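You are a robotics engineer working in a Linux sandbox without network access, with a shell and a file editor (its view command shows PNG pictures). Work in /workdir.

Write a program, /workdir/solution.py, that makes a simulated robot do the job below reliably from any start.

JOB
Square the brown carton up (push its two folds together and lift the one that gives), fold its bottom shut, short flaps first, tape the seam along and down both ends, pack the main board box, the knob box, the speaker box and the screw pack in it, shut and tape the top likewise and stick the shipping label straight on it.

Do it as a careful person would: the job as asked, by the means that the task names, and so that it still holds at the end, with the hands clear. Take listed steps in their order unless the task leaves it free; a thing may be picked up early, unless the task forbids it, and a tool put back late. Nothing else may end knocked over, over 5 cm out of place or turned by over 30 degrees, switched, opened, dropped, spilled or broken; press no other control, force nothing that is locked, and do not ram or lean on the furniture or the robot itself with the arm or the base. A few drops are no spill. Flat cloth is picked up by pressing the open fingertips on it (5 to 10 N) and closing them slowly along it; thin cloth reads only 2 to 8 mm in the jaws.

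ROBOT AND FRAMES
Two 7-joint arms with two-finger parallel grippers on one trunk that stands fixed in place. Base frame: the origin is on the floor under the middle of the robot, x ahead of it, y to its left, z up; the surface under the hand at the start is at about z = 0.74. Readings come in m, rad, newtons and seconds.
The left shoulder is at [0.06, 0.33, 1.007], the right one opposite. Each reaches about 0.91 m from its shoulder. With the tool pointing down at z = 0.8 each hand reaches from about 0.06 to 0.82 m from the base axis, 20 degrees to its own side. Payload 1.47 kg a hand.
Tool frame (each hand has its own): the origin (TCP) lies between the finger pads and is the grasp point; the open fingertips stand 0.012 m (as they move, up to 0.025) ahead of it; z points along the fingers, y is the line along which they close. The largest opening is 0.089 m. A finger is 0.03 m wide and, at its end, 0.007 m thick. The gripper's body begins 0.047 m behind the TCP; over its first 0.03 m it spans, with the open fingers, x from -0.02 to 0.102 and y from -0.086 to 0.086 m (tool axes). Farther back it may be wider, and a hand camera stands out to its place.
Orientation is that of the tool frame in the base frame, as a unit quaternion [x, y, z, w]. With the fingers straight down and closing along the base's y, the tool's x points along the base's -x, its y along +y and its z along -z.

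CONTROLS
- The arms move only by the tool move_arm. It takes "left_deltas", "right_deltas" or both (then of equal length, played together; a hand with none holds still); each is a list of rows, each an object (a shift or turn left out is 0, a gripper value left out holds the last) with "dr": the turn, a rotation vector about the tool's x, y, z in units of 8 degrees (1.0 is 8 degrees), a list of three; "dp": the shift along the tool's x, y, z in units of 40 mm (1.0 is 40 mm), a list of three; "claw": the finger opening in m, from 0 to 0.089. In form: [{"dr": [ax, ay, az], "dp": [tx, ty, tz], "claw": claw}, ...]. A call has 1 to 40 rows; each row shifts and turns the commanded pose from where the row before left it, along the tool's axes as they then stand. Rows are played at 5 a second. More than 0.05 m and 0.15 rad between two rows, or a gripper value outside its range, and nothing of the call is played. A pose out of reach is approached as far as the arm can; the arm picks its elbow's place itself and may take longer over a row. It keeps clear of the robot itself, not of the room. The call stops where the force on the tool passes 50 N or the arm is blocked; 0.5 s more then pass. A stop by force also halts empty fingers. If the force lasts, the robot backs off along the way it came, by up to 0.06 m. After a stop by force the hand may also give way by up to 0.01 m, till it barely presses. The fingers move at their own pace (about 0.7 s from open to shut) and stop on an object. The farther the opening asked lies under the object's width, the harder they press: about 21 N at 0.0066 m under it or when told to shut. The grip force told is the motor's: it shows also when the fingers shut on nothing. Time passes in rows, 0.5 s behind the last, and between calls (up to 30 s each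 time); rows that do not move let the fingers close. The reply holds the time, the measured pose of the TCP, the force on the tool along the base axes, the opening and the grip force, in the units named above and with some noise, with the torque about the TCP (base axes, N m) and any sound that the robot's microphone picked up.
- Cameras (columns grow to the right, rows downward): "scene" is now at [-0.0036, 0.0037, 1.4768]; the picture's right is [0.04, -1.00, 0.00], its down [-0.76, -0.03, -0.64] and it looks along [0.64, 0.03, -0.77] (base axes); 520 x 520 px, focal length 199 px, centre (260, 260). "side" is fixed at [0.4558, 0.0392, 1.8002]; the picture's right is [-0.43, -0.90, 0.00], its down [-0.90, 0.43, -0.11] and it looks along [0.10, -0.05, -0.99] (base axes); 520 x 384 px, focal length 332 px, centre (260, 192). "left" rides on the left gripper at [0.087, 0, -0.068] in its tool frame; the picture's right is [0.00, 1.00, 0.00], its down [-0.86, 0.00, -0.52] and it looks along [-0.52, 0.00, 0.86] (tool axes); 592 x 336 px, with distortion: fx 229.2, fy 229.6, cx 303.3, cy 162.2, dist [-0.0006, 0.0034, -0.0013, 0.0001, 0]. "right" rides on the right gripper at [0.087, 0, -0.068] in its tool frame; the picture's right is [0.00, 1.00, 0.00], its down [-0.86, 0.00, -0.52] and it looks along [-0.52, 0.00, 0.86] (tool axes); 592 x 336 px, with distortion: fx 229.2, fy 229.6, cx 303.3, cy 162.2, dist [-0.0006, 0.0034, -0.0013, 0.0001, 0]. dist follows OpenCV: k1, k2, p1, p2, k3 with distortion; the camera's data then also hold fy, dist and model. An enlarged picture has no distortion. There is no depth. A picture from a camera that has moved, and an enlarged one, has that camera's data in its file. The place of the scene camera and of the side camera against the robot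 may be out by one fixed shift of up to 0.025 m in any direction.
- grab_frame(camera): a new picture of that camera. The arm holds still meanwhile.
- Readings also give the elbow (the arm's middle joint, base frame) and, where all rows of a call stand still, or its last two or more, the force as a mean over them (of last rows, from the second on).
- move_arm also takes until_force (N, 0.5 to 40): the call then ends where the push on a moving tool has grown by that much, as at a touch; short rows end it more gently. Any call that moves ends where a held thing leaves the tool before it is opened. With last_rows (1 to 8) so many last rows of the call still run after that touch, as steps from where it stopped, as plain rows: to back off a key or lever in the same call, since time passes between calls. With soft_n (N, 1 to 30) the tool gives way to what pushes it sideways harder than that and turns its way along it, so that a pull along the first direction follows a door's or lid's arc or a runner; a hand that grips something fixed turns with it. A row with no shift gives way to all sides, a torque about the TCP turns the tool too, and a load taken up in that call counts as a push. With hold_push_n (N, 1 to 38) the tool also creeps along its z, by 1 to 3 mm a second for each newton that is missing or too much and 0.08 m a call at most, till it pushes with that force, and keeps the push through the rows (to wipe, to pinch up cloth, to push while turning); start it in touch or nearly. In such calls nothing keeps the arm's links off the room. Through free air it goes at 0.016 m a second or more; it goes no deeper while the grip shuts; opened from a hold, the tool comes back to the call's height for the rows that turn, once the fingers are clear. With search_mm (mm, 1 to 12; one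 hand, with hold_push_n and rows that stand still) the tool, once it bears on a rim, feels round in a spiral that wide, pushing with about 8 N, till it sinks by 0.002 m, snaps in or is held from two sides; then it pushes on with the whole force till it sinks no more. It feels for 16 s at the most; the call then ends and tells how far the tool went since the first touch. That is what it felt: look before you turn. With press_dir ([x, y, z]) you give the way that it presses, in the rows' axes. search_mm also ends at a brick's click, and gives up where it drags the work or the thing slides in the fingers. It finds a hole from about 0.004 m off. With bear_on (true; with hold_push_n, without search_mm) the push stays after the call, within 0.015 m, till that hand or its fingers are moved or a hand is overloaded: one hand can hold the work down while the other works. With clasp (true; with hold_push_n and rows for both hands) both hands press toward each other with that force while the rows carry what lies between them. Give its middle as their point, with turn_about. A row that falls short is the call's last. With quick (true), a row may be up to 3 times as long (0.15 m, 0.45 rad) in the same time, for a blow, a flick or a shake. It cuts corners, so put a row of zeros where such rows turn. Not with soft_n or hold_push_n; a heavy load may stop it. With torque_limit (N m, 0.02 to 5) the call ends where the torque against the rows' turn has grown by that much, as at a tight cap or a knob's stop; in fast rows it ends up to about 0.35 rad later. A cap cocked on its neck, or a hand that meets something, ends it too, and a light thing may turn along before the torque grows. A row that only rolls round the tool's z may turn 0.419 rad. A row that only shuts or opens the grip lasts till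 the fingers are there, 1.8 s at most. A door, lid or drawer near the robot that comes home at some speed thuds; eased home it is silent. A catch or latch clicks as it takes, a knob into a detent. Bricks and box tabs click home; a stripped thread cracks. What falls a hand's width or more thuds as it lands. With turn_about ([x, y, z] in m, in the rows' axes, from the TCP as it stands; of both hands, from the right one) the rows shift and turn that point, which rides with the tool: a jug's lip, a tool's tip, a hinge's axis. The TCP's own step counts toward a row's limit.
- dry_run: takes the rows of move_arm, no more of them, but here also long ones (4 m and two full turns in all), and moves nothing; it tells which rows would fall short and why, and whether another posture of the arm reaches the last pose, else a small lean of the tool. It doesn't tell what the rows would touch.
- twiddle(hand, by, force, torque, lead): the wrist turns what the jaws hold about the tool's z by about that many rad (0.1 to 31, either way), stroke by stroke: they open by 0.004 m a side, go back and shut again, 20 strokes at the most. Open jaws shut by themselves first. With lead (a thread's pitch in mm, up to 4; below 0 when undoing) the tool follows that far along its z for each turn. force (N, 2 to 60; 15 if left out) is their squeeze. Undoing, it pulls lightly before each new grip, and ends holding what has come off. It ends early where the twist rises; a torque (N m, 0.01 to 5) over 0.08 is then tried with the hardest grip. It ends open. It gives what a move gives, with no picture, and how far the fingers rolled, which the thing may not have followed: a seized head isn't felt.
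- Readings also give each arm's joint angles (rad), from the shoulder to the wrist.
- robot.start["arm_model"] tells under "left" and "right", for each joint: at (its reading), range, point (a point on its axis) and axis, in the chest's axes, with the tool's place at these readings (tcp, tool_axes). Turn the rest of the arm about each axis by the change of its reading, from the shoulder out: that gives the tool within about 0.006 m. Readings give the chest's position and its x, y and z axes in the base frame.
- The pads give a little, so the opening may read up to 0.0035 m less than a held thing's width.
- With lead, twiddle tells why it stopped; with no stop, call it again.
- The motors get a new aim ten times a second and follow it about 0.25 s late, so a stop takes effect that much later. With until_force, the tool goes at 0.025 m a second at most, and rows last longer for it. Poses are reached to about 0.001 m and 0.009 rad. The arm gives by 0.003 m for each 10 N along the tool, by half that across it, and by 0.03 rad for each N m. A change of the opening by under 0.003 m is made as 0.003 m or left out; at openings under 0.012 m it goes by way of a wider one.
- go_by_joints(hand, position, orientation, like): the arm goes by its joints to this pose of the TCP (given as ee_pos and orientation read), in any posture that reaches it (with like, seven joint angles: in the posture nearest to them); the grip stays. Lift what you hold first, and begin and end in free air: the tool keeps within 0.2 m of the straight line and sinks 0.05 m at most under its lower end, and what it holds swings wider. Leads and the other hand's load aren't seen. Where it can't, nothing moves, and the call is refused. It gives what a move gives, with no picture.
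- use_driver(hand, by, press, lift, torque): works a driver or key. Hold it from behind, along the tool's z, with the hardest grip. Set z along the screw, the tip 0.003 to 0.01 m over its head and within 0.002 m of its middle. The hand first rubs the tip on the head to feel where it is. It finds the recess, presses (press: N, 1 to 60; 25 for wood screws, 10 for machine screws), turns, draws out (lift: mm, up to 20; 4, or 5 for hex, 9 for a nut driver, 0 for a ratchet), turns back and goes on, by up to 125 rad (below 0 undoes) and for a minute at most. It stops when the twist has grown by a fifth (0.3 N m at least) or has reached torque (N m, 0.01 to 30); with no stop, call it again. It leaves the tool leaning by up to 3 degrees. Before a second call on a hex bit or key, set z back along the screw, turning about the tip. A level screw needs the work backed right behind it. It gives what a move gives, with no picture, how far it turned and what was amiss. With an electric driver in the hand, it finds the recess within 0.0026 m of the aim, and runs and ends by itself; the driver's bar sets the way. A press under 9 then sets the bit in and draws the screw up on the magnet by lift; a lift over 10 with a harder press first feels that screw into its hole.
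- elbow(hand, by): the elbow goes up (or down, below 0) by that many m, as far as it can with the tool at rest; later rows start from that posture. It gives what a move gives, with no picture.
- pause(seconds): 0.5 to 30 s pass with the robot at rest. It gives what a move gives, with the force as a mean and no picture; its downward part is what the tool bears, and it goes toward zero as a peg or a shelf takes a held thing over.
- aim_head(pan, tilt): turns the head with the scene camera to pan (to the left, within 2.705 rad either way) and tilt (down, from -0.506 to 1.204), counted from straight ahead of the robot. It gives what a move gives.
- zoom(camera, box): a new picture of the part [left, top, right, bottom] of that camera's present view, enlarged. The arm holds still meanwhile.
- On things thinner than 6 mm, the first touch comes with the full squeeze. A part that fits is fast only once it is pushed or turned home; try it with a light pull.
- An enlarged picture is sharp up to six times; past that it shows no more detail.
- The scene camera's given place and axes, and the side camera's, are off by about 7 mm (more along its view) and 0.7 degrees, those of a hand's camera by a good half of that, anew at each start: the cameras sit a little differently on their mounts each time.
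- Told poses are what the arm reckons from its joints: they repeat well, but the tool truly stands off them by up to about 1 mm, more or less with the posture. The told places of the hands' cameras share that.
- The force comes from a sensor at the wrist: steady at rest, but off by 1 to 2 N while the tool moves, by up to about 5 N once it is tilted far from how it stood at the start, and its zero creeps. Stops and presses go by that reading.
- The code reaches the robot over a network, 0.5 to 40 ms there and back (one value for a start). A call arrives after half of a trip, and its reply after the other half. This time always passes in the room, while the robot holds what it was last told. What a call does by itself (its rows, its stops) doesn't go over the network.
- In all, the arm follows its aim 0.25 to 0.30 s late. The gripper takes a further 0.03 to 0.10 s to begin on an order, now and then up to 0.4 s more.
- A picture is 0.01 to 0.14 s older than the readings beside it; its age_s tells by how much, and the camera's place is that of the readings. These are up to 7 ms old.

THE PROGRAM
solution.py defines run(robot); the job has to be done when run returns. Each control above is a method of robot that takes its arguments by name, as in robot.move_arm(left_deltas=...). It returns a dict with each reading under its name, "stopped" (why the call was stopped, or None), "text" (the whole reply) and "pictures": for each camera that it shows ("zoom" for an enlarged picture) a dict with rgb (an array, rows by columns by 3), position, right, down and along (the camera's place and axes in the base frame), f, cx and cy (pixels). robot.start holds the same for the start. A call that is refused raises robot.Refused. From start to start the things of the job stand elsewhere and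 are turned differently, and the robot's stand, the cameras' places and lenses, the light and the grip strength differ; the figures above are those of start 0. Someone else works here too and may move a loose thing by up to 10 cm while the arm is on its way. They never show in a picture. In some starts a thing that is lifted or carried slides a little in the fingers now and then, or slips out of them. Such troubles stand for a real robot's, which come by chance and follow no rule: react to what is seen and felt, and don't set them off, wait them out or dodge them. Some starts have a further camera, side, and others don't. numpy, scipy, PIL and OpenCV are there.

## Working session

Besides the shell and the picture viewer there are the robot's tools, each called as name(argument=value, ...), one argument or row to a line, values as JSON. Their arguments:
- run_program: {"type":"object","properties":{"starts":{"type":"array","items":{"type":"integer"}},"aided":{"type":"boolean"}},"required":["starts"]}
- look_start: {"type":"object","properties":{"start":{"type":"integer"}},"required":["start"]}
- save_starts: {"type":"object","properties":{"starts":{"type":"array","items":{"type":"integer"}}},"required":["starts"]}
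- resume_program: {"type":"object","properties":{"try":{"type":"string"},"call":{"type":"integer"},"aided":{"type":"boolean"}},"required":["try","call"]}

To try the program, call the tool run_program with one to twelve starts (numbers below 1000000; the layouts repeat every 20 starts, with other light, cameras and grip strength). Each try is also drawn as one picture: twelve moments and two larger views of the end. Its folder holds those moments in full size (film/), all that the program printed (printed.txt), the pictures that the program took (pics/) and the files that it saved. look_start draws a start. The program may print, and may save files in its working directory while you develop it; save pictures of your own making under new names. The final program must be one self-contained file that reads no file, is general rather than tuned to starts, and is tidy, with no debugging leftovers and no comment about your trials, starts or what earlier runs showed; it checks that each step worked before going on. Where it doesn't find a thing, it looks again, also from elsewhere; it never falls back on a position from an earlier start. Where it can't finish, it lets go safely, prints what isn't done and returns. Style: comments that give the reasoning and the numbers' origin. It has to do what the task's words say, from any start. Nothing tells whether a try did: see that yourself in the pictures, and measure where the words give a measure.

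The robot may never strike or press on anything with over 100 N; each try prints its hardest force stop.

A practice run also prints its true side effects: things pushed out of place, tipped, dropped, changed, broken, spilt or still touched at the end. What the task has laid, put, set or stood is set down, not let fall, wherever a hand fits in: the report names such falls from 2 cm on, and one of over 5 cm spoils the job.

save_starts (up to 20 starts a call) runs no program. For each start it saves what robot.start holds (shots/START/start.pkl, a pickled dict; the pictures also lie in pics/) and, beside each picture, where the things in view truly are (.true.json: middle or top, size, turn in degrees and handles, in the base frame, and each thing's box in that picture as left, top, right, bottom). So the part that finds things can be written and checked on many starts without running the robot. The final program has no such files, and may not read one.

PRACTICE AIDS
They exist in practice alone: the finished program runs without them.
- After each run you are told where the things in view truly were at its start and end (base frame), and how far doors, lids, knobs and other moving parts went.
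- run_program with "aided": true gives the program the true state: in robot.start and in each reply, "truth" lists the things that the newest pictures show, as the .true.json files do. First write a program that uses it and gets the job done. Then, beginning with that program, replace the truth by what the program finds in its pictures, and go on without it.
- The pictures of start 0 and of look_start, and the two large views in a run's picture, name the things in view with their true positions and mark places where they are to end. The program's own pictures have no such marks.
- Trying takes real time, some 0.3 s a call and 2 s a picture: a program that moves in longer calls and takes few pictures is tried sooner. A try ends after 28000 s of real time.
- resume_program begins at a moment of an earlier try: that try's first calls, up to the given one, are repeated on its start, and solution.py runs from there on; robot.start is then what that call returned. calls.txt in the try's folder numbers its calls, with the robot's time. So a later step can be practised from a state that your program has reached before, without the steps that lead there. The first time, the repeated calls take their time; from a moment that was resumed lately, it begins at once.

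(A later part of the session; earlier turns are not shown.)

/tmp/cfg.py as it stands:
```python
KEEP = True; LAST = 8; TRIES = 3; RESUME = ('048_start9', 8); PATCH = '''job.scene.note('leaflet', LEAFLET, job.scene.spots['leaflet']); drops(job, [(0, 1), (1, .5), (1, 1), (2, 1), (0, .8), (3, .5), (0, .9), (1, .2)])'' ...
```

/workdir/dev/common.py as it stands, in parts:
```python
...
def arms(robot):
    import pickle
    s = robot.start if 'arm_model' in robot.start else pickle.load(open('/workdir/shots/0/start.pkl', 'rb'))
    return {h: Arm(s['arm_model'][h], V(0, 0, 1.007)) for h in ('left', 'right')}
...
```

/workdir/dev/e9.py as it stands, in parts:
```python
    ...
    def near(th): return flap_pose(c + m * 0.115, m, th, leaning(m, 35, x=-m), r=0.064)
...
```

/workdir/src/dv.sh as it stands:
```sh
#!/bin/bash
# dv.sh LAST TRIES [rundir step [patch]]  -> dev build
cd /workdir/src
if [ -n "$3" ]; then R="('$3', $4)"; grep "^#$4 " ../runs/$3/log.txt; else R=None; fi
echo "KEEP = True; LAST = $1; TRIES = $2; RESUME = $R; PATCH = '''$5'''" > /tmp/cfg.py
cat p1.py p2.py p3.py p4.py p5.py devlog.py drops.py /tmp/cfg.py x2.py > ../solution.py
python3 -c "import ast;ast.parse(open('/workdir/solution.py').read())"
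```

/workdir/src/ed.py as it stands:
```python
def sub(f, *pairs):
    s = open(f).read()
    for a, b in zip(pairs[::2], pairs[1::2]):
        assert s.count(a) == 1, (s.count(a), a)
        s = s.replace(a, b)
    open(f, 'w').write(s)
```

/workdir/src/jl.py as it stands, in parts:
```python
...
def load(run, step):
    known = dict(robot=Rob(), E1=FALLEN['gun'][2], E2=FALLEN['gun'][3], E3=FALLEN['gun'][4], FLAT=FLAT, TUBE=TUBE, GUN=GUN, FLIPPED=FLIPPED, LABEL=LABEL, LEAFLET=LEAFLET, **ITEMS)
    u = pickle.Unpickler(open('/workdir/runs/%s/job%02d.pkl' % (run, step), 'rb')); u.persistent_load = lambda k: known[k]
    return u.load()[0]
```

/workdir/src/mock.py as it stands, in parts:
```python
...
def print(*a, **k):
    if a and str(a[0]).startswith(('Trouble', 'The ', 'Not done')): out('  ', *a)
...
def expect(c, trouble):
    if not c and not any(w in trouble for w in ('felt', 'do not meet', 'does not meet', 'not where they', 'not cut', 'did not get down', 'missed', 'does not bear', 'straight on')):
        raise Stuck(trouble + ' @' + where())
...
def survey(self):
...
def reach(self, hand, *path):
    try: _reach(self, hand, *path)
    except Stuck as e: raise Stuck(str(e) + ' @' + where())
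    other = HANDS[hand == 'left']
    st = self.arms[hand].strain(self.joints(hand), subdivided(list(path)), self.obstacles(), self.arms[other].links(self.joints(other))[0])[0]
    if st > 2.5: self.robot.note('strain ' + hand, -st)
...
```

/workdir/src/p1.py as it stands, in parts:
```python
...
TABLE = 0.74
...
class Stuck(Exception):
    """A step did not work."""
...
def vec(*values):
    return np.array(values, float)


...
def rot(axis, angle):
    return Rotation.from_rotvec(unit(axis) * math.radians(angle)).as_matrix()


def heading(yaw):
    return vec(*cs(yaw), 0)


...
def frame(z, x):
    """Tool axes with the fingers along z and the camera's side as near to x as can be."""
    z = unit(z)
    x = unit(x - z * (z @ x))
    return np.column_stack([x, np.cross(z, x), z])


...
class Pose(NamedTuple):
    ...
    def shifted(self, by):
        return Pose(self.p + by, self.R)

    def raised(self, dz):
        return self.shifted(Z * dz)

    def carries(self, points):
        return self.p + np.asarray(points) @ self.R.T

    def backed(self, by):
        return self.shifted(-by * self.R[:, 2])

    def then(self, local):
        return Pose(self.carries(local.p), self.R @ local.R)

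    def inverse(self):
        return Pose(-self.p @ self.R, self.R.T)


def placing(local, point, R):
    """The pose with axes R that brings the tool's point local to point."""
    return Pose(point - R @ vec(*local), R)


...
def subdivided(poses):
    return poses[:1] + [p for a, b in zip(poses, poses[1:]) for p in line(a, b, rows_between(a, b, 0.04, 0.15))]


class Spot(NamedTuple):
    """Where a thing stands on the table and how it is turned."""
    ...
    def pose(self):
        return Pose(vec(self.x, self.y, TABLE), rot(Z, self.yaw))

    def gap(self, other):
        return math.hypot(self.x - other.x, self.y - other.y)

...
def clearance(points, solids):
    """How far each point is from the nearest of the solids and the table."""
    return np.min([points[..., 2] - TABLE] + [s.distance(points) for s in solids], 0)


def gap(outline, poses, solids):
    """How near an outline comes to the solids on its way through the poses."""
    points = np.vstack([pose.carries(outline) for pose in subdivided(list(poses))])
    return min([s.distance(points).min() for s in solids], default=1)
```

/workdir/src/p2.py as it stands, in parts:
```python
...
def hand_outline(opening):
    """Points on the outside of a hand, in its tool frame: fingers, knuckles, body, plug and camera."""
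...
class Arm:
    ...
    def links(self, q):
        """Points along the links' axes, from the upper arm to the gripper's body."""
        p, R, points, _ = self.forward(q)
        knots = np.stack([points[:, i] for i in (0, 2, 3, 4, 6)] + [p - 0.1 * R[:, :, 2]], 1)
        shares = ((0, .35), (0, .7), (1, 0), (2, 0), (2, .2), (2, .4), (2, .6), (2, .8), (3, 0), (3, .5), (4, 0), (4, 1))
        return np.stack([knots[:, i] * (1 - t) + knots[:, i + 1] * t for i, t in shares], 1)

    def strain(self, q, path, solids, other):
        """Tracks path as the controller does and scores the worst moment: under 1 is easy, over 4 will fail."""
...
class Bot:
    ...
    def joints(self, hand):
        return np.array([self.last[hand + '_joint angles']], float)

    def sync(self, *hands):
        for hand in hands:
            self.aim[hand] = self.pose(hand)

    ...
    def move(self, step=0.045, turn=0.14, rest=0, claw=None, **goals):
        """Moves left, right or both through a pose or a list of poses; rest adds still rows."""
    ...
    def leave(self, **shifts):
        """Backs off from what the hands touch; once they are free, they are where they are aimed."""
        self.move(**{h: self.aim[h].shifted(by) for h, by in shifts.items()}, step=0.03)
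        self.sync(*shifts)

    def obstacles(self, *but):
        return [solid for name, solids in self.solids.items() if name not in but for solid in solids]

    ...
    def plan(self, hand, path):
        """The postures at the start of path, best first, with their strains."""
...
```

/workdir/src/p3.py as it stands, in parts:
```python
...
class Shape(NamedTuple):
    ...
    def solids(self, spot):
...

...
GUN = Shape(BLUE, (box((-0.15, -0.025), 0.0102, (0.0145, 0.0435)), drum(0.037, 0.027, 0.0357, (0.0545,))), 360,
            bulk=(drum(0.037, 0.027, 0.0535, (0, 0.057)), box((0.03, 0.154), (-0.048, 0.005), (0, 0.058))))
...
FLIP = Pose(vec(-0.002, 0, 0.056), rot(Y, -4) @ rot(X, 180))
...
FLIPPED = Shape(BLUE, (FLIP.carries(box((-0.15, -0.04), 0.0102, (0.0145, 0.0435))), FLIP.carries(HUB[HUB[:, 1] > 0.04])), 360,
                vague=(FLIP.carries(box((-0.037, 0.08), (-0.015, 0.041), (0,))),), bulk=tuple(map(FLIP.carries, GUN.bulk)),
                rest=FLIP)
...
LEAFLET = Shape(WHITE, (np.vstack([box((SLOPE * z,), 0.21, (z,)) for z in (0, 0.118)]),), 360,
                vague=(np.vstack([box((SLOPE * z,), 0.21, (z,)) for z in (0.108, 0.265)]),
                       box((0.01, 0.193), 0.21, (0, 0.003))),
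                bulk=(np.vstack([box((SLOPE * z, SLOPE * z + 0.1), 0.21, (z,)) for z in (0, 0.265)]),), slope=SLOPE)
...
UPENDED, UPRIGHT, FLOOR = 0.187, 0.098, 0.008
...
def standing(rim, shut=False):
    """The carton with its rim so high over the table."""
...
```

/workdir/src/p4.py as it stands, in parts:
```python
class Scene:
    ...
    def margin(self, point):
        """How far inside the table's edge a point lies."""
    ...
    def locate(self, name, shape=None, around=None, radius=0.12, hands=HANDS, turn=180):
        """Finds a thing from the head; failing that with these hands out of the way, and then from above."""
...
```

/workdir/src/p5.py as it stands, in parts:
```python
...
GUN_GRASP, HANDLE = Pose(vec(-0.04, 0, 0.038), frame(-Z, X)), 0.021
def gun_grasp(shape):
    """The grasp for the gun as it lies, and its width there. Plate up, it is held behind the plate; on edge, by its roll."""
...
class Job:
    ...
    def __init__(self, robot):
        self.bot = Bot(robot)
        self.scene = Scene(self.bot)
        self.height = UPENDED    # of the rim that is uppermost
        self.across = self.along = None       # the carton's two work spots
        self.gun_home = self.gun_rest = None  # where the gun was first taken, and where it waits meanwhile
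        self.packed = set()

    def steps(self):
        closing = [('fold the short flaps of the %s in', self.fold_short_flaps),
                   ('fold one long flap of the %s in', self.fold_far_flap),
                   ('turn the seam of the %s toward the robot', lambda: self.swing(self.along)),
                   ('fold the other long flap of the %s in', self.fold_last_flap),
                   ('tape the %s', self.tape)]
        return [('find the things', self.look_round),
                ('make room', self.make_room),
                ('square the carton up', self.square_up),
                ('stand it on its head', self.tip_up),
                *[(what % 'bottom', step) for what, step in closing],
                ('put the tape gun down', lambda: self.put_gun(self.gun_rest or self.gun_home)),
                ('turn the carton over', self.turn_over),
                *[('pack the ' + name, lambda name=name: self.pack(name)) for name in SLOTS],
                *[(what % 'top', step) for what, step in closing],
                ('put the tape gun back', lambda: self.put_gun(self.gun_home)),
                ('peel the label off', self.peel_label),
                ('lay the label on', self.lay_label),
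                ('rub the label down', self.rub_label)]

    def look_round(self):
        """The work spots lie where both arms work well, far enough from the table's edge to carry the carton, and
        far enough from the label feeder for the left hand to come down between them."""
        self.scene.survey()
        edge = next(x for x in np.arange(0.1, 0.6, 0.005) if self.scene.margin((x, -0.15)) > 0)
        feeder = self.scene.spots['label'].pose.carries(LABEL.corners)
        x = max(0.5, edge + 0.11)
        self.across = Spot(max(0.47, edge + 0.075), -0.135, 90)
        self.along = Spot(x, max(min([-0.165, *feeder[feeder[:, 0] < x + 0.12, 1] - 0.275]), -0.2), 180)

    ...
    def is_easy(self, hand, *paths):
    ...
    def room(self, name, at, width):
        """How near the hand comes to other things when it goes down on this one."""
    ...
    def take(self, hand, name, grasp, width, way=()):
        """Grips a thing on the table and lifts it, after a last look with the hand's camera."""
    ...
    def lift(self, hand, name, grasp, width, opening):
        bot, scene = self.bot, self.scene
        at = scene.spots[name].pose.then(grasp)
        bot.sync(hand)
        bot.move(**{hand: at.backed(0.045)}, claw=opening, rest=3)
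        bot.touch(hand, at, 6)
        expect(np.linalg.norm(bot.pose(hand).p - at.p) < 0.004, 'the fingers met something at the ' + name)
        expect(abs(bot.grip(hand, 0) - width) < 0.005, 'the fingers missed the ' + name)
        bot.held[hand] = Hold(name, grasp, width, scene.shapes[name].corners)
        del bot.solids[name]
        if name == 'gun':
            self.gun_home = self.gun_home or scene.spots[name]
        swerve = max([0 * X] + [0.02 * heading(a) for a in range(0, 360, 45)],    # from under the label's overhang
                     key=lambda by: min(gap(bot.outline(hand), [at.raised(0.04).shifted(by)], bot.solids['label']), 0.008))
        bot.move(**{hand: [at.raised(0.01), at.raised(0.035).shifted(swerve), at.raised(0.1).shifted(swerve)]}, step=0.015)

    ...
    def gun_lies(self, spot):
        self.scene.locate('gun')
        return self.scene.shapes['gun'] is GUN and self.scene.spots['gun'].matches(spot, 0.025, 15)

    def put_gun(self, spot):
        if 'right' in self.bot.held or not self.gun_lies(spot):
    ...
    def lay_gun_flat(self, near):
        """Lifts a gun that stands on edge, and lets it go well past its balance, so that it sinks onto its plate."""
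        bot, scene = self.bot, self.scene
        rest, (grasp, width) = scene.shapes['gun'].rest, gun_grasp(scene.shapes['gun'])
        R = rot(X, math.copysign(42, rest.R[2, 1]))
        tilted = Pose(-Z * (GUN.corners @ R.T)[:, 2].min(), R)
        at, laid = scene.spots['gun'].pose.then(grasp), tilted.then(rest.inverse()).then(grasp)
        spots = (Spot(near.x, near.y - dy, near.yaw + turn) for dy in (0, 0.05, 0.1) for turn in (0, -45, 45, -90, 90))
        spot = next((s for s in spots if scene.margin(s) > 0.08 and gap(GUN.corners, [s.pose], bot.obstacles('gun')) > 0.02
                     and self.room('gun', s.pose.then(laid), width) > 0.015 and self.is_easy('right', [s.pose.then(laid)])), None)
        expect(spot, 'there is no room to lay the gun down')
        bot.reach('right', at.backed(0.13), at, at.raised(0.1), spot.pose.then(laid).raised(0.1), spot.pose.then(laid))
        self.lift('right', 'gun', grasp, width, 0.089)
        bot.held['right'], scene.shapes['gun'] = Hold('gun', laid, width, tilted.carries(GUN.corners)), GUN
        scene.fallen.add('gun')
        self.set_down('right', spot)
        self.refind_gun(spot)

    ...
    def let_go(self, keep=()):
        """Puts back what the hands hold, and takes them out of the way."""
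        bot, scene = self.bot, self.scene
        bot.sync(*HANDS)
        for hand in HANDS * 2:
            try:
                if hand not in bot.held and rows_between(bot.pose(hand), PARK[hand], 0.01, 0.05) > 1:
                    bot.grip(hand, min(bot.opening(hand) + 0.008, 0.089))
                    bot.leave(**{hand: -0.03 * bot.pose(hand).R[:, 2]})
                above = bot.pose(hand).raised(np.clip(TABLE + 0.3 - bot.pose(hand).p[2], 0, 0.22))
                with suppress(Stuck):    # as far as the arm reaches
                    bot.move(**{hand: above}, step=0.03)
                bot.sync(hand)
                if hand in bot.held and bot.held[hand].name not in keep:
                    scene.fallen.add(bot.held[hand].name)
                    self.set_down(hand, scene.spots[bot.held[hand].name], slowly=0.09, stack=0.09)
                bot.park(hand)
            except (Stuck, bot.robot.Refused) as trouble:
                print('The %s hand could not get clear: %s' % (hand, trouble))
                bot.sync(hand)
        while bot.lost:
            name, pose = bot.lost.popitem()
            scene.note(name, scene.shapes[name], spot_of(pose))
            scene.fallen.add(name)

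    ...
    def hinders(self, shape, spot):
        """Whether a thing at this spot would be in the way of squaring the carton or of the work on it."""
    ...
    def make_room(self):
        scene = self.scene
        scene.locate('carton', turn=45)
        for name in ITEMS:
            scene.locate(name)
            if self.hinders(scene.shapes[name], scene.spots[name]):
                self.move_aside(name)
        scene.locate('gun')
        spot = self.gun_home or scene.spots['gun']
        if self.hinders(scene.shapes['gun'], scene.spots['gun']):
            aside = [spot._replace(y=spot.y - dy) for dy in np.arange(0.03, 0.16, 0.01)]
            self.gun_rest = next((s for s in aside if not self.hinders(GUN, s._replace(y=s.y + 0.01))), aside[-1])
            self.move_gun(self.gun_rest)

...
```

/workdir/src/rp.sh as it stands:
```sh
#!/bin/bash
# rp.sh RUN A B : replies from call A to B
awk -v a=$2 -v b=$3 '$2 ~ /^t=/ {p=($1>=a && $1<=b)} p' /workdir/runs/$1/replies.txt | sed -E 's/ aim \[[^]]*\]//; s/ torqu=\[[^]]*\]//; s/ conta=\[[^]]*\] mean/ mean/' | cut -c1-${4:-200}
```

```bash
cd /workdir/runs/056_start9; ls | grep -v '^v' | head -40; cat printed.txt | head; cd /workdir/src; ./rp.sh 056_start9 171 193 190
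```

```text
calls.txt
film
film.png
job50.pkl
job51.pkl
job52.pkl
job70.pkl
job71.pkl
job72.pkl
job99.pkl
log.txt
pics
printed.txt
replies.txt
solution.py
172 t=355.4 park/reach/transit/move {} 
    right ee_po=[0.3599, -0.4797, 1.1006] conta=[-0.3, 0.2, 0.3] gripp=0.0888 joint=[-0.435, -0.473, -0.019, 2.105, -0.012, 1.511, -0.452] g=0.0
173 t=361.3 lay_gun_flat/reach/transit/move {} 
    right ee_po=[0.6213, -0.454, 0.9443] conta=[-0.2, 0.1, 0.5] gripp=0.0888 joint=[-0.262, 0.649, 0.243, 1.197, -0.382, 1.621, 2.519] g=0.1
174 t=362.9 move_gun/lay_gun_flat/lift/move {} 
    right ee_po=[0.5951, -0.4723, 0.8644] mean =[-0.2, 0.03, -0.2] gripp=0.0888 joint=[-0.349, 0.616, 0.264, 1.487, -0.415, 1.375, 2.56] g=0.1
175 t=365.9 lay_gun_flat/lift/touch {'until_force': 6} 
    right ee_po=[0.5815, -0.4824, 0.8228] conta=[-0.2, -0.1, 0.4] gripp=0.0888 joint=[-0.365, 0.628, 0.241, 1.59, -0.429, 1.258, 2.573] g=0.0
176 t=367.4 move_gun/lay_gun_flat/lift/grip {} 
    right ee_po=[0.5817, -0.4819, 0.8228] mean =[-0.5, 0.18, 0.58] gripp=0.0579 joint=[-0.363, 0.628, 0.241, 1.59, -0.431, 1.257, 2.567] g=24.9
177 t=369.8 move_gun/lay_gun_flat/lift/move {} 
    right ee_po=[0.5821, -0.4821, 0.9231] conta=[-0.3, 0.0, -3.7] gripp=0.0579 joint=[-0.375, 0.518, 0.278, 1.473, -0.396, 1.475, 2.499] g=25.1
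179 t=376.5 move_gun/lay_gun_flat/set_down/reach/transit {'hand': 'right'} 
    right ee_po=[0.6185, -0.4961, 0.9186] conta=[-0.2, 0.7, -3.4] gripp=0.054 joint=[2.426, -1.33, -2.049, 0.396, -0.314, 2.093, -0.463] g=24.0
180 t=378.1 move_gun/lay_gun_flat/set_down/move {} 
    right ee_po=[0.6181, -0.4965, 0.8438] conta=[-0.2, -0.3, -3.3] gripp=0.054 joint=[2.278, -1.374, -2.018, 0.702, -0.374, 1.881, -0.482] g=23.4
181 t=380.5 lay_gun_flat/set_down/touch {'until_force': 8} stopped in row 10 (right hand): the force on the tool changed by as much as was asked; the commanded pose now lies on the row's lin
    right ee_po=[0.6178, -0.4959, 0.8189] conta=[-0.7, 0.3, -2.0] gripp=0.054 joint=[2.278, -1.408, -2.023, 0.709, -0.394, 1.854, -0.499] g=23.7
182 t=381.9 move_gun/lay_gun_flat/set_down/grip {} 
    right ee_po=[0.6178, -0.4962, 0.8187] mean =[-0.19, -0.44, -0.8] gripp=0.0648 joint=[2.278, -1.41, -2.023, 0.707, -0.394, 1.854, -0.499] g=0.7
183 t=382.8 lay_gun_flat/set_down/leave/move {} 
    right ee_po=[0.6206, -0.5069, 0.8304] conta=[0.0, 0.0, 0.0] gripp=0.0651 joint=[2.443, -1.47, -2.065, 0.358, -0.387, 2.019, -0.564] g=0.2
184 t=383.6 drops/attempt/let_go/move {} 
    left ee_po=[0.3601, 0.4799, 1.0998] mean =[-0.1, -0.4, -0.1] gripp=0.0081 joint=[-0.051, -0.504, -0.302, 2.108, -0.145, 1.52, -0.311] g=0.1
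185 t=384.9 drops/attempt/let_go/grip {} 
    right ee_po=[0.6204, -0.5075, 0.8303] mean =[0.07, -0.27, -0.52] gripp=0.0732 joint=[2.44, -1.468, -2.065, 0.361, -0.387, 2.018, -0.564] g=0.6
186 t=385.8 attempt/let_go/leave/move {} 
    right ee_po=[0.6203, -0.5081, 0.832] conta=[0.2, -0.2, -0.6] gripp=0.0729 joint=[2.433, -1.463, -2.065, 0.372, -0.386, 2.014, -0.562] g=0.9
187 t=386.6 drops/attempt/let_go/move {} 
    left ee_po=[0.3602, 0.4797, 1.0998] conta=[-0.1, -0.4, -0.1] gripp=0.0081 joint=[-0.051, -0.504, -0.302, 2.108, -0.145, 1.52, -0.311] g=0.1
188 t=387.9 drops/attempt/let_go/grip {} 
    right ee_po=[0.6202, -0.5082, 0.8326] mean =[0.06, -0.17, -0.69] gripp=0.0813 joint=[2.433, -1.463, -2.065, 0.372, -0.384, 2.016, -0.56] g=0.4
189 t=388.9 attempt/let_go/leave/move {} 
    right ee_po=[0.6201, -0.5091, 0.8336] conta=[0.0, -0.1, -0.7] gripp=0.0813 joint=[2.419, -1.454, -2.068, 0.398, -0.379, 2.004, -0.559] g=0.2
191 t=405.2 gun_lies/locate/park/reach/transit {'hand': 'right'} 
    right ee_po=[0.3605, -0.4798, 1.0994] conta=[-0.3, 0.0, 0.5] gripp=0.0807 joint=[0.356, -0.606, -0.571, 2.101, -0.312, 1.566, -0.129] g=0.0
193 t=415.8 gun_lies/locate/overlook/reach/transit {'hand': 'right'} 
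    right ee_po=[0.5507, -0.5343, 0.9612] conta=[-0.2, 0.1, 0.4] gripp=0.0807 joint=[-0.517, -0.072, 0.124, 2.368, 0.014, 0.3, -0.012] g=0.2
```

```bash
cd /workdir/src; cat jl.py; cat ed.py; cat > /tmp/t1.py <<'E'
import sys; sys.path.insert(0,'/workdir/src')
from jl import *
job = load('056_start9', 99); bot, scene = job.bot, job.scene
print(scene.spots['gun'], scene.spots['carton'], job.across, scene.shapes['gun'] is FLIPPED)
grasp, left = gun_grasp(FLIPPED)[0], heading(75)
hanging = [placing((-0.04, 0, 0.029), vec(job.across.x, 0.17, 1.11), frame(rot(Z, -turn) @ left, -Z)) for turn in (0, 90, 180)]
before, after = hanging[0].then(FLIP.inverse()).then(grasp), hanging[-1].then(GUN_GRASP)
beside = after.shifted(Z * 0.15 - Y * 0.5)
way = [beside.then(Pose(0 * X, rot(Y, -45))), beside, after.raised(0.15)]
at = scene.spots['gun'].pose.then(grasp)
arm = bot.arms['right']; theirs = bot.arms['left'].links(bot.joints('left'))[0]
q = np.array([[-1.585, 0.998, 1.503, 1.908, -1.035, 1.344, -0.077]])
bot.solids.pop('gun', None)
path = [at.raised(.1)] + way + [before]
print([p.p for p in path])
for i in range(2, len(path)+1):
    print(i, arm.strain(q, subdivided(path[:i]), bot.obstacles(), theirs))
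print(bot.plan('right', way+[before])[1][:5], bot.plan('right', way+[before])[0][:3])
out = np.vstack([hand_outline(0.021), grasp.inverse().carries(FLIPPED.corners)])
for p in subdivided(path): print(p.p.round(2), clearance(p.carries(out), bot.obstacles()).min().round(3), end='; ')
E
python3 /tmp/t1.py
```

```text
# jl.py: load a pickled job offline:  from jl import *; job = load('048_start0', 9)
import sys, types, pickle, builtins
_g = globals()
for _f in 'p1 p2 p3 p4 p5 p6'.split(): exec(compile(open('/workdir/src/%s.py' % _f).read(), _f + '.py', 'exec'), _g)
np.set_printoptions(precision=3, suppress=True, linewidth=200)
sys.modules['sol'] = sys.modules[__name__]
class Rob:
    class Refused(Exception): pass
def load(run, step):
    known = dict(robot=Rob(), E1=FALLEN['gun'][2], E2=FALLEN['gun'][3], E3=FALLEN['gun'][4], FLAT=FLAT, TUBE=TUBE, GUN=GUN, FLIPPED=FLIPPED, LABEL=LABEL, LEAFLET=LEAFLET, **ITEMS)
    u = pickle.Unpickler(open('/workdir/runs/%s/job%02d.pkl' % (run, step), 'rb')); u.persistent_load = lambda k: known[k]
    return u.load()[0]
def sub(f, *pairs):
    s = open(f).read()
    for a, b in zip(pairs[::2], pairs[1::2]):
        assert s.count(a) == 1, (s.count(a), a)
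        s = s.replace(a, b)
    open(f, 'w').write(s)
Spot(x=np.float64(0.5874173295737083), y=np.float64(-0.5201297802307121), yaw=18.700725195193428) Spot(x=np.float64(0.4367955668358199), y=np.float64(-0.1824186388032769), yaw=174.81136291309323) Spot(x=0.47, y=-0.135, yaw=90) True
[array([ 0.532, -0.539,  0.875]), array([ 0.468, -0.339,  1.26 ]), array([ 0.468, -0.339,  1.26 ]), array([0.468, 0.161, 1.26 ]), array([0.467, 0.158, 1.127])]
2 [0.45]
3 [0.45]
4 [0.837]
5 [0.837]
[0.076 0.077 0.078 0.078 0.079] [[-0.285 -0.013 -0.279  2.376  2.041  2.278  1.081]
 [-0.255 -0.013 -0.309  2.376  2.041  2.278  1.081]
 [-0.234 -0.013 -0.33   2.376  2.041  2.277  1.081]]
[ 0.53 -0.54  0.88] 0.098; [ 0.53 -0.53  0.9 ] 0.106; [ 0.53 -0.52  0.92] 0.111; [ 0.52 -0.51  0.94] 0.116; [ 0.52 -0.5   0.96] 0.121; [ 0.52 -0.49  0.98] 0.127; [ 0.51 -0.48  1.  ] 0.117; [ 0.51 -0.47  1.02] 0.106; [ 0.51 -0.45  1.04] 0.095; [ 0.5  -0.44  1.06] 0.084; [ 0.5  -0.43  1.08] 0.076; [ 0.49 -0.42  1.1 ] 0.069; [ 0.49 -0.41  1.12] 0.053; [ 0.49 -0.4   1.14] 0.035; [ 0.48 -0.39  1.16] 0.016; [ 0.48 -0.38  1.18] -0.001; [ 0.48 -0.37  1.2 ] 0.001; [ 0.47 -0.36  1.22] 0.017; [ 0.47 -0.35  1.24] 0.043; [ 0.47 -0.34  1.26] 0.07; [ 0.47 -0.34  1.26] 0.055; [ 0.47 -0.34  1.26] 0.044; [ 0.47 -0.34  1.26] 0.035; [ 0.47 -0.34  1.26] 0.041; [ 0.47 -0.34  1.26] 0.033; [ 0.47 -0.34  1.26] 0.04; [ 0.47 -0.3   1.26] 0.027; [ 0.47 -0.26  1.26] 0.027; [ 0.47 -0.22  1.26] 0.027; [ 0.47 -0.18  1.26] 0.027; [ 0.47 -0.15  1.26] 0.027; [ 0.47 -0.11  1.26] 0.027; [ 0.47 -0.07  1.26] 0.031; [ 0.47 -0.03  1.26] 0.036; [0.47 0.01 1.26] 0.063; [0.47 0.05 1.26] 0.098; [0.47 0.08 1.26] 0.135; [0.47 0.12 1.26] 0.173; [0.47 0.16 1.26] 0.209; [0.47 0.16 1.23] 0.19; [0.47 0.16 1.19] 0.162; [0.47 0.16 1.16] 0.134; [0.47 0.16 1.13] 0.11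; 
```

```bash
cd /workdir/src; python3 - <<'E'
from ed import sub
sub('p5.py',
'''        at, laid = scene.spots['gun'].pose.then(grasp), tilted.then(rest.inverse()).then(grasp)
        spots = (Spot(near.x, near.y - dy, near.yaw + turn) for dy in (0, 0.05, 0.1) for turn in (0, -45, 45, -90, 90))
        spot = next((s for s in spots if scene.margin(s) > 0.08 and gap(GUN.corners, [s.pose], bot.obstacles('gun')) > 0.02
                     and self.room('gun', s.pose.then(laid), width) > 0.015 and self.is_easy('right', [s.pose.then(laid)])), None)
        expect(spot, 'there is no room to lay the gun down')
        bot.reach('right', at.backed(0.13), at, at.raised(0.1), spot.pose.then(laid).raised(0.1), spot.pose.then(laid))
        self.lift('right', 'gun', grasp, width, 0.089)
''','''        start, laid, others = scene.spots['gun'], tilted.then(rest.inverse()).then(grasp), bot.obstacles('gun')
        outline = np.vstack([hand_outline(width + 0.01), laid.inverse().then(tilted).carries(GUN.corners)])
        for spot in (Spot(near.x - dx, near.y - dy, start.yaw + turn) for turn in (0, 45, -45, 90, -90, 135, -135)
                     for dx in (0, 0.06) for dy in (0, 0.06)):
            at, to = start.pose.then(grasp), spot.pose.then(laid)
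            way = [at.backed(0.13), at, at.raised(0.1), to.raised(0.1), to, to.backed(0.1)]
            if (min(map(scene.margin, spot.pose.carries(GUN.corners))) > -0.03 and gap(GUN.corners, [spot.pose], others) > 0.03
                    and gap(outline, way[2:5], others) > min(gap(outline, way[2:3], others) - 0.003, 0.02)
                    and self.is_easy('right', way)):
                break
        else:
            raise Stuck('there is no room to lay the gun down')
        bot.reach('right', *way)
        self.lift('right', 'gun', grasp, width, 0.089)
''',
'''        beside = after.shifted(Z * 0.15 - Y * 0.5)
        way = [beside.then(Pose(0 * X, rot(Y, -45))), beside, after.raised(0.15)]
        self.take('right', 'gun', grasp, HANDLE, way + [before])
        bot.reach('right', *way, before)
        bot.move''','''        beside = after.shifted(Z * 0.16 - Y * 0.62)
        way = [beside.raised(-0.08).then(Pose(0 * X, rot(Y, -45))), beside, after.raised(0.16)]
        self.take('right', 'gun', grasp, HANDLE, way + [before])
        bot.move''',
'''        if name == 'gun':
            self.gun_home = self.gun_home or scene.spots[name]
''','',
'''        self.scene.survey()
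''','''        self.scene.survey()
        self.gun_home = self.gun_rest = self.scene.spots['gun']
''',
'''# where the gun was first taken, and where it waits meanwhile''','''# where the gun was found, and where it waits meanwhile''',
'''lambda: self.put_gun(self.gun_rest or self.gun_home)),''','''lambda: self.put_gun(self.gun_rest)),''',
'''        spot = self.gun_home or scene.spots['gun']
        if self.hinders(scene.shapes['gun'], scene.spots['gun']):
            aside = [spot._replace(y=spot.y - dy) for dy in np.arange(0.03, 0.16, 0.01)]
''','''        if self.hinders(scene.shapes['gun'], scene.spots['gun']):
            aside = [self.gun_home._replace(y=self.gun_home.y - dy) for dy in np.arange(0.03, 0.16, 0.01)]
''',
'''        scene.locate('gun')
        if self.gun_home:    # it may have fallen
            self.put_gun(self.gun_rest or self.gun_home)
''','''        self.put_gun(self.gun_rest)    # it may have fallen or been moved
''',
'''                    bot.leave(**{hand: -0.03 * bot.pose(hand).R[:, 2]})
                above = bot.pose(hand).raised(np.clip(TABLE + 0.3 - bot.pose(hand).p[2], 0, 0.22))
                with suppress(Stuck):    # as far as the arm reaches
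                    bot.move(**{hand: above}, step=0.03)
                bot.sync(hand)
''','''                    bot.give_way(hand, -0.03 * bot.pose(hand).R[:, 2])
                bot.give_way(hand, Z * np.clip(TABLE + 0.3 - bot.pose(hand).p[2], 0, 0.22))
''')
sub('p2.py','''    def obstacles(self, *but):''','''    def give_way(self, hand, by):
        """Backs off as far as the arm reaches."""
        with suppress(Stuck):
            self.leave(**{hand: by})
        self.sync(hand)

    def obstacles(self, *but):''')
E
grep -n "gun_home\|gun_rest" p5.py mock.py drops.py; OMP_NUM_THREADS=1 python3 mock.py -f 0 3 9 15 2>&1 | tail -30
```

```text
p5.py:138:        self.gun_home = self.gun_rest = None  # where the gun was found, and where it waits meanwhile
p5.py:152:                ('put the tape gun down', lambda: self.put_gun(self.gun_rest)),
p5.py:156:                ('put the tape gun back', lambda: self.put_gun(self.gun_home)),
p5.py:165:        self.gun_home = self.gun_rest = self.scene.spots['gun']
p5.py:406:            aside = [self.gun_home._replace(y=self.gun_home.y - dy) for dy in np.arange(0.03, 0.16, 0.01)]
p5.py:407:            self.gun_rest = next((s for s in aside if not self.hinders(GUN, s._replace(y=s.y + 0.01))), aside[-1])
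p5.py:408:            self.move_gun(self.gun_rest)
p5.py:672:        self.put_gun(self.gun_rest)    # it may have fallen or been moved
mock.py:133:            self.scene.note('carton', standing(UPENDED), self.along); self.gun_home = self.scene.spots['gun']
mock.py:136:            g = self.gun_home
mock.py:145:        return [('look', self.look_round)] + [s for h in (UPENDED, UPRIGHT) for s in (('prep', lambda h=h: prep(h)), ('tape', self.tape), ('put', lambda: self.put_gun(self.gun_home)))]
drops.py:28:        if not attempt(job, lambda: job.put_gun(job.gun_home)): return
drops.py:37:    job.put_gun(job.gun_home)
Traceback (most recent call last):
  File "/workdir/src/mock.py", line 149, in <module>
    try: run(r)
         ~~~^^^
  File "p6.py", line 9, in run
    step()
    ~~~~^^
  File "/workdir/src/mock.py", line 135, in flip
    if self.hinders(ITEMS[k], self.scene.spots[k]): del self.bot.solids[k]
                                                        ~~~~~~~~~~~~~~~^^^
KeyError: 'screw pack'

   strain right -31.951 put_gun:231/move_gun:251/turn_gun_over:330/take:185
   sim 88 s, 40 calls, 6 jumps, cpu 14
== layout 3
   The carton is packed, taped and labelled.
   hand-hand 0.008 put_gun:231/move_gun:251/turn_gun_over:340
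   sim 122 s, 49 calls, 5 jumps, cpu 13
== layout 9
   Trouble trying to flip: a move ended early: right hand out of reach @put_gun:231/move_gun:251/turn_gun_over:331
   Trouble trying to flip: a move ended early: right hand out of reach @put_gun:231/move_gun:251/turn_gun_over:331
   Trouble trying to flip: a move ended early: right hand out of reach @put_gun:231/move_gun:251/turn_gun_over:331
   Not done: flip
   strain right -2.708 put_gun:231/move_gun:251/turn_gun_over:330/take:185
   limit right 0.071 let_go:362
   sim 198 s, 108 calls, 10 jumps, cpu 24
== layout 15
   The carton is packed, taped and labelled.
   hand-hand 0.008 put_gun:231/move_gun:251/turn_gun_over:340
   sim 122 s, 49 calls, 5 jumps, cpu 14
```

```bash
cd /workdir/src; sed -n 120,160p mock.py; cat > /tmp/t2.py <<'E'
import sys; sys.path.insert(0,'/workdir/src')
from jl import *
import itertools
L = pickle.load(open('/workdir/src/layouts.pkl','rb'))
print(type(L), L[0].keys() if hasattr(L[0],'keys') else L[0])
for i in range(20): print(i, np.round(L[i]['gun'],2), np.round(L[i]['leaflet'],2))
E
python3 /tmp/t2.py
```

```text
    try: _reach(self, hand, *path)
    except Stuck as e: raise Stuck(str(e) + ' @' + where())
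    other = HANDS[hand == 'left']
    st = self.arms[hand].strain(self.joints(hand), subdivided(list(path)), self.obstacles(), self.arms[other].links(self.joints(other))[0])[0]
    if st > 2.5: self.robot.note('strain ' + hand, -st)
Bot.reach = reach
_aside = Job.move_aside
def aside(self, name):
    a = self.scene.spots[name]; _aside(self, name); out('   aside', name, np.round(a, 2), '->', np.round(self.scene.spots[name], 2))
Job.move_aside = aside
if '-f' in sys.argv:
    def steps(self):
        def flip():
            self.scene.note('carton', standing(UPENDED), self.along); self.gun_home = self.scene.spots['gun']
            for k in ITEMS:
                if self.hinders(ITEMS[k], self.scene.spots[k]): del self.bot.solids[k]
            g = self.gun_home
            self.scene.note('gun', FLIPPED, Spot(g.x - 0.03, g.y - 0.03, g.yaw + 30)); self.put_gun(g)
        return [('look', self.look_round), ('flip', flip)]
    Job.steps = steps
if '-t' in sys.argv:
    def steps(self):
        def prep(height):
            self.height = height; self.scene.note('carton', standing(height), self.along)
            for k in ITEMS: self.bot.solids.pop(k, None)
        return [('look', self.look_round)] + [s for h in (UPENDED, UPRIGHT) for s in (('prep', lambda h=h: prep(h)), ('tape', self.tape), ('put', lambda: self.put_gun(self.gun_home)))]
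    Job.steps = steps
for n in [int(a) for a in sys.argv[1:] if a[0] != '-']:
    t0 = time.time(); r = Fake(n); r.n = n; out('== layout', n)
    try: run(r)
    except Exception: out(traceback.format_exc()[-900:])
    for (k, _), (v, w) in r.notes.items(): out('   %s %.3f %s' % (k, v, w))
    out('   sim %.0f s, %d calls, %d jumps, cpu %.0f' % (r.t, r.calls, r.jumps, time.time() - t0))
<class 'dict'> dict_keys(['carton', 'leaflet', 'gun', 'main board box', 'knob box', 'speaker box', 'screw pack', 'shipping label'])
0 [ 0.69 -0.53 31.42] [  0.87  -0.28 -16.29]
1 [ 0.69 -0.53  8.56] [ 0.78 -0.27 -0.11]
2 [ 0.59 -0.58 16.47] [  0.79  -0.31 -13.53]
3 [ 0.51 -0.5  24.37] [ 0.77 -0.23 -1.41]
4 [ 0.64 -0.54 10.28] [  0.77  -0.29 -34.87]
5 [ 0.52 -0.51  5.99] [  0.78  -0.2  -10.33]
6 [ 0.59 -0.65 10.93] [1.09 0.07 0.3 ]
7 [  0.65  -0.59 -12.8 ] [  0.8   -0.34 -31.59]
8 [ 0.64 -0.52 10.91] [  0.72  -0.13 -12.74]
9 [ 0.59 -0.53 18.85] [ 0.79 -0.39  0.93]
10 [  0.6   -0.62 -12.18] [  0.73  -0.18 -12.12]
11 [ 0.63 -0.6  15.62] [  0.8    0.13 -14.99]
12 [ 0.6  -0.59  2.98] [ 0.84 -0.41 -8.25]
13 [ 0.48 -0.55 20.77] [ 0.67 -0.24  1.76]
14 [ 0.68 -0.64 16.53] [  0.86  -0.41 -38.35]
15 [ 0.47 -0.55  4.92] [  0.69  -0.18 -15.31]
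16 [ 0.63 -0.64 23.62] [ 0.78 -0.34  8.27]
17 [ 0.59 -0.65 10.61] [ 0.83 -0.28 -1.41]
18 [ 0.59 -0.64 10.  ] [  0.74  -0.4  -34.65]
19 [ 0.57 -0.41 -0.28] [ 0.75 -0.17  2.73]
```

```bash
cd /workdir/src; cat > /tmp/t1.py <<'E'
import sys; sys.path.insert(0,'/workdir/src')
from jl import *
import itertools
L = pickle.load(open('/workdir/src/layouts.pkl','rb'))
job = load('056_start9', 99); bot, scene = job.bot, job.scene
grasp, left = gun_grasp(FLIPPED)[0], heading(75)
out = np.vstack([hand_outline(0.021), grasp.inverse().carries(FLIPPED.corners)])
res = []
for dy, dz, tdz, psi in itertools.product((0.5, 0.58), (0.16,), (-0.04, -0.1), (None, 30, 60)):
    sts, gaps = [], []
    for i, ax, al in ((0, .505, .54), (9, .47, .5), (15, .47, .5), (14, .505, .54), (19, .47, .5), (10, .47, .5)):
        bot.solids = {'leaflet': LEAFLET.solids(Spot(*L[i]['leaflet'])), 'carton': standing(UPENDED).solids(Spot(al, -0.2, 180))}
        hanging = [placing((-0.04, 0, 0.029), vec(ax, 0.17, 1.11), frame(rot(Z, -turn) @ left, -Z)) for turn in (0, 90, 180)]
        before, after = hanging[0].then(FLIP.inverse()).then(grasp), hanging[-1].then(GUN_GRASP)
        beside = after.shifted(Z * dz - Y * dy)
        way = [beside.shifted(Z * tdz - Y * 0.1).then(Pose(0 * X, rot(Y, -45))), beside, after.raised(dz)]
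        if psi is not None: way = [Pose(vec(0.45, -0.52, 1.05), frame(-Z, heading(psi)))] + way
        at = Spot(*L[i]['gun']).pose.then(grasp)
        path = [at.backed(.13), at, at.raised(.1)] + way + [before]
        sts.append(bot.plan('right', path)[1].min()); gaps.append(gap(out, path[2:-1], bot.obstacles()))
    print(dy, dz, tdz, psi, np.round(sts, 1), np.round(gaps, 3), flush=True)
E
OMP_NUM_THREADS=1 python3 /tmp/t1.py
```

```text
0.5 0.16 -0.04 None [30.1  4.   0.2 32.2  0.1  1.4] [ 0.021  0.023  0.022 -0.042  0.013  0.028]
0.5 0.16 -0.04 30 [7.4 2.2 2.2 7.6 2.2 2.2] [ 0.033  0.033  0.033 -0.042  0.033  0.033]
0.5 0.16 -0.04 60 [15.2 11.8 11.1 15.8 11.  11. ] [ 0.014  0.014  0.014 -0.042  0.01   0.014]
0.5 0.16 -0.1 None [27.2  2.5  0.2 29.4  0.2  0.9] [-0.005 -0.007 -0.004 -0.042 -0.012  0.   ]
0.5 0.16 -0.1 30 [2.6 1.  1.  2.6 1.  1. ] [ 0.003  0.003  0.003 -0.042  0.003  0.003]
0.5 0.16 -0.1 60 [13.3  8.4  8.4 12.8  8.4  8.4] [ 0.     0.     0.    -0.042  0.     0.   ]
0.58 0.16 -0.04 None [39.8 12.5  0.3 43.8  0.2  9.6] [ 0.037  0.037  0.037 -0.042  0.037  0.037]
0.58 0.16 -0.04 30 [14.5 10.8 10.2 14.8 11.  11.8] [ 0.037  0.037  0.037 -0.042  0.037  0.037]
0.58 0.16 -0.04 60 [25.1 18.9 19.8 24.7 23.4 20.1] [ 0.014  0.014  0.014 -0.042  0.01   0.014]
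0.58 0.16 -0.1 None [36.2 14.3  0.2 40.2  0.2  6.9] [ 0.037  0.037  0.037 -0.042  0.037  0.037]
0.58 0.16 -0.1 30 [10.8  7.8  6.6 11.1  7.7  8.6] [ 0.037  0.037  0.037 -0.042  0.037  0.037]
0.58 0.16 -0.1 60 [21.5 16.9 16.8 21.5 17.  17. ] [ 0.014  0.014  0.014 -0.042  0.01   0.014]
```

```bash
cd /workdir/src; sed -i 's/itertools.product((0.5, 0.58), (0.16,), (-0.04, -0.1), (None, 30, 60))/itertools.product((0.42, 0.5), (0.17,), (0, -0.05), (0, -30, -60))/' /tmp/t1.py; OMP_NUM_THREADS=1 python3 /tmp/t1.py
```

```text
0.42 0.17 0 0 [0.2 0.1 0.1 0.2 0.1 0.1] [ 0.025  0.025  0.025 -0.042  0.025  0.025]
0.42 0.17 0 -30 [0.2 0.1 0.1 0.2 0.1 0.1] [ 0.023  0.023  0.023 -0.042  0.023  0.023]
0.42 0.17 0 -60 [0.2 0.1 0.1 0.2 0.1 0.1] [ 0.027  0.027  0.027 -0.042  0.027  0.027]
0.42 0.17 -0.05 0 [0.2 0.1 0.1 0.2 0.1 0.1] [-0.005 -0.005 -0.005 -0.042 -0.005 -0.005]
0.42 0.17 -0.05 -30 [0.2 0.1 0.1 0.2 0.1 0.1] [-0.001 -0.001 -0.001 -0.042 -0.001 -0.001]
0.42 0.17 -0.05 -60 [0.2 0.1 0.1 0.2 0.1 0.1] [-0.007 -0.007 -0.007 -0.042 -0.007 -0.007]
0.5 0.17 0 0 [1.1 0.5 0.5 1.1 0.5 0.5] [ 0.047  0.047  0.047 -0.042  0.047  0.047]
0.5 0.17 0 -30 [0.2 0.1 0.1 0.2 0.1 0.1] [ 0.047  0.047  0.047 -0.042  0.047  0.047]
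0.5 0.17 0 -60 [0.2 0.1 0.1 0.2 0.1 0.1] [ 0.047  0.047  0.047 -0.042  0.047  0.047]
0.5 0.17 -0.05 0 [0.6 0.2 0.2 0.6 0.2 0.2] [ 0.035  0.035  0.035 -0.042  0.035  0.035]
0.5 0.17 -0.05 -30 [0.2 0.1 0.1 0.2 0.1 0.1] [ 0.032  0.032  0.032 -0.042  0.032  0.032]
0.5 0.17 -0.05 -60 [0.2 0.1 0.1 0.2 0.1 0.1] [ 0.032  0.032  0.032 -0.042  0.032  0.032]
```

```bash
cd /workdir/src; python3 - <<'E'
from ed import sub
sub('p5.py','''        beside = after.shifted(Z * 0.16 - Y * 0.62)
        way = [beside.raised(-0.08).then(Pose(0 * X, rot(Y, -45))), beside, after.raised(0.16)]
''','''        beside = after.shifted(Z * 0.17 - Y * 0.5)
        way = [Pose(vec(0.45, -0.52, 1.05), frame(-Z, heading(-30))),
               beside.shifted(-0.1 * Y).then(Pose(0 * X, rot(Y, -45))), beside, after.raised(0.17)]
''')
sub('mock.py',"del self.bot.solids[k]","self.bot.solids.pop(k, None)")
E
OMP_NUM_THREADS=1 python3 mock.py -f 0 1 3 4 7 9 10 15 19 2>&1 | tail -40 | cut -c1-150
```

```text
== layout 0
   The carton is packed, taped and labelled.
   hand-hand 0.008 put_gun:231/move_gun:251/turn_gun_over:341
   sim 122 s, 50 calls, 6 jumps, cpu 13
== layout 1
   Trouble trying to flip: a move ended early: right hand out of reach @put_gun:231/move_gun:252/set_down:213 @put_gun:231/move_gun:252/set_down:213
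   The carton is packed, taped and labelled.
   hand-hand 0.008 put_gun:231/move_gun:251/turn_gun_over:341
   sim 226 s, 100 calls, 8 jumps, cpu 23
== layout 3
   The carton is packed, taped and labelled.
   hand-hand 0.008 put_gun:231/move_gun:251/turn_gun_over:341
   sim 120 s, 50 calls, 4 jumps, cpu 12
== layout 4
   The carton is packed, taped and labelled.
   hand-hand 0.008 put_gun:231/move_gun:251/turn_gun_over:341
   sim 124 s, 50 calls, 4 jumps, cpu 14
== layout 7
   The carton is packed, taped and labelled.
   hand-hand 0.008 put_gun:231/move_gun:251/turn_gun_over:341
   sim 121 s, 50 calls, 4 jumps, cpu 13
== layout 9
   The carton is packed, taped and labelled.
   hand-hand 0.008 put_gun:231/move_gun:251/turn_gun_over:341
   sim 121 s, 50 calls, 7 jumps, cpu 12
== layout 10
   The carton is packed, taped and labelled.
   hand-hand 0.008 put_gun:231/move_gun:251/turn_gun_over:341
   sim 122 s, 50 calls, 9 jumps, cpu 11
== layout 15
   The carton is packed, taped and labelled.
   hand-hand 0.008 put_gun:231/move_gun:251/turn_gun_over:341
   sim 126 s, 50 calls, 6 jumps, cpu 13
== layout 19
   The carton is packed, taped and labelled.
   hand-hand 0.008 put_gun:231/move_gun:251/turn_gun_over:341
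   sim 119 s, 50 calls, 5 jumps, cpu 11
```

```bash
cd /workdir/src; ./dv.sh 8 3 048_start9 8 "job.scene.note('leaflet', LEAFLET, job.scene.spots['leaflet']); drops(job, [(1,1),(0,1),(2,1),(0,.8),(3,.5),(0,.9),(1,.2)])"
```

```text
#8 tape the bottom: call 137 t=266 cpu=30
```

resume_program(
  try="048_start9",
  call=137,
  aided=true,
)

```text
start 9: the program ran to its end; ended at 406 s after 51 calls; force stops 0; side effects: none; picture: runs/057_start9/film.png
truly, at the start (base frame, m): brown carton middle [0.461, -0.155, 0.742], turned -74.0 degrees; main board box middle [0.414, 0.068, 0.753], turned -162.0 degrees; brown carton inside top [0.42, -0.167, 0.833], turned -74.0 degrees; knob box middle [0.395, 0.207, 0.754], turned 44.0 degrees; speaker box middle [0.507, 0.119, 0.755], turned 10.0 degrees; screw pack middle [0.62, 0.224, 0.756], turned 134.0 degrees; shipping label middle [0.644, 0.073, 0.815], turned -115.0 degrees; brown carton left bottom flap middle [0.367, -0.156, 0.749], turned to 0.0 degrees (shut 90.0, open 0.0); brown carton front bottom flap middle [0.371, -0.181, 0.742], turned to 0.0 degrees (shut 90.0, open 0.0); brown carton left wall middle [0.454, -0.131, 0.749], turned to 2.0 degrees (shut 90.0, open 0.0); brown carton back bottom flap middle [0.42, -0.354, 0.752], turned to 0.0 degrees (shut 90.0, open 0.0); brown carton back wall middle [0.511, -0.328, 0.752], turned to 178.0 degrees (shut 90.0, open 0.0); brown carton left top flap middle [0.54, -0.106, 0.749], turned to 0.0 degrees (shut 90.0, open 0.0); label feeder middle [0.668, 0.062, 0.777], turned -115.0 degrees; brown carton front top flap middle [0.551, -0.129, 0.742], turned to 0.0 degrees (shut 90.0, open 0.0); brown carton back top flap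 middle [0.601, -0.302, 0.752], turned to 0.0 degrees (shut 90.0, open 0.0)
truly, at the end (base frame, m): brown carton middle [0.499, -0.295, 0.879], turned 0.0 degrees; main board box middle [0.414, 0.068, 0.753], turned -162.0 degrees; brown carton inside top [0.5, -0.203, 0.921], turned 0.0 degrees; knob box middle [0.395, 0.207, 0.754], turned 44.0 degrees; speaker box middle [0.507, 0.119, 0.755], turned 10.0 degrees; screw pack middle [0.62, 0.224, 0.756], turned 134.0 degrees; shipping label middle [0.644, 0.073, 0.815], turned -115.0 degrees; brown carton front bottom flap middle [0.499, -0.259, 0.955], turned to 52.3 degrees (shut 90.0, open 0.0); brown carton left bottom flap middle [0.432, -0.204, 0.924], turned to 88.9 degrees (shut 90.0, open 0.0); brown carton left wall middle [0.386, -0.202, 0.879], turned to 87.9 degrees (shut 90.0, open 0.0); brown carton front top flap middle [0.499, -0.294, 0.785], turned to 0.7 degrees (shut 90.0, open 0.0); blue tape gun middle [0.615, -0.437, 0.789], turned 137.0 degrees; brown carton back bottom flap middle [0.506, -0.148, 0.955], turned to 53.2 degrees (shut 90.0, open 0.0); brown carton right bottom flap middle [0.574, -0.202, 0.924], turned to 89.0 degrees (shut 90.0, open 0.0); brown carton left top flap middle [0.386, -0.202, 0.789], turned to -0.0 degrees (shut 90.0, open 0.0)
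truly, parts that move: brown carton left bottom flap turns from 90 (shut) to 0 (open) degrees: 0 at the start, 0 to 88.9 on the way, 88.9 at the end; brown carton front bottom flap turns from 90 (shut) to 0 (open) degrees: 0 at the start, 0 to 52.3 on the way, 52.3 at the end; brown carton left wall turns from 90 (shut) to 0 (open) degrees: 2 at the start, 2 to 87.9 on the way, 87.9 at the end; brown carton back bottom flap turns from 90 (shut) to 0 (open) degrees: 0 at the start, 0 to 53.2 on the way, 53.2 at the end; brown carton back wall turns from 90 (shut) to 0 (open) degrees: 178 at the start, 92.1 to 178 on the way, 92.1 at the end; brown carton left top flap turns from 90 (shut) to 0 (open) degrees: 0 at the start, 0 to 0 on the way, -0 at the end; brown carton front top flap turns from 90 (shut) to 0 (open) degrees: 0 at the start, 0 to 0.7 on the way, 0.7 at the end; brown carton back top flap turns from 90 (shut) to 0 (open) degrees: 0 at the start, 0 to 1.4 on the way, 1.4 at the end
```

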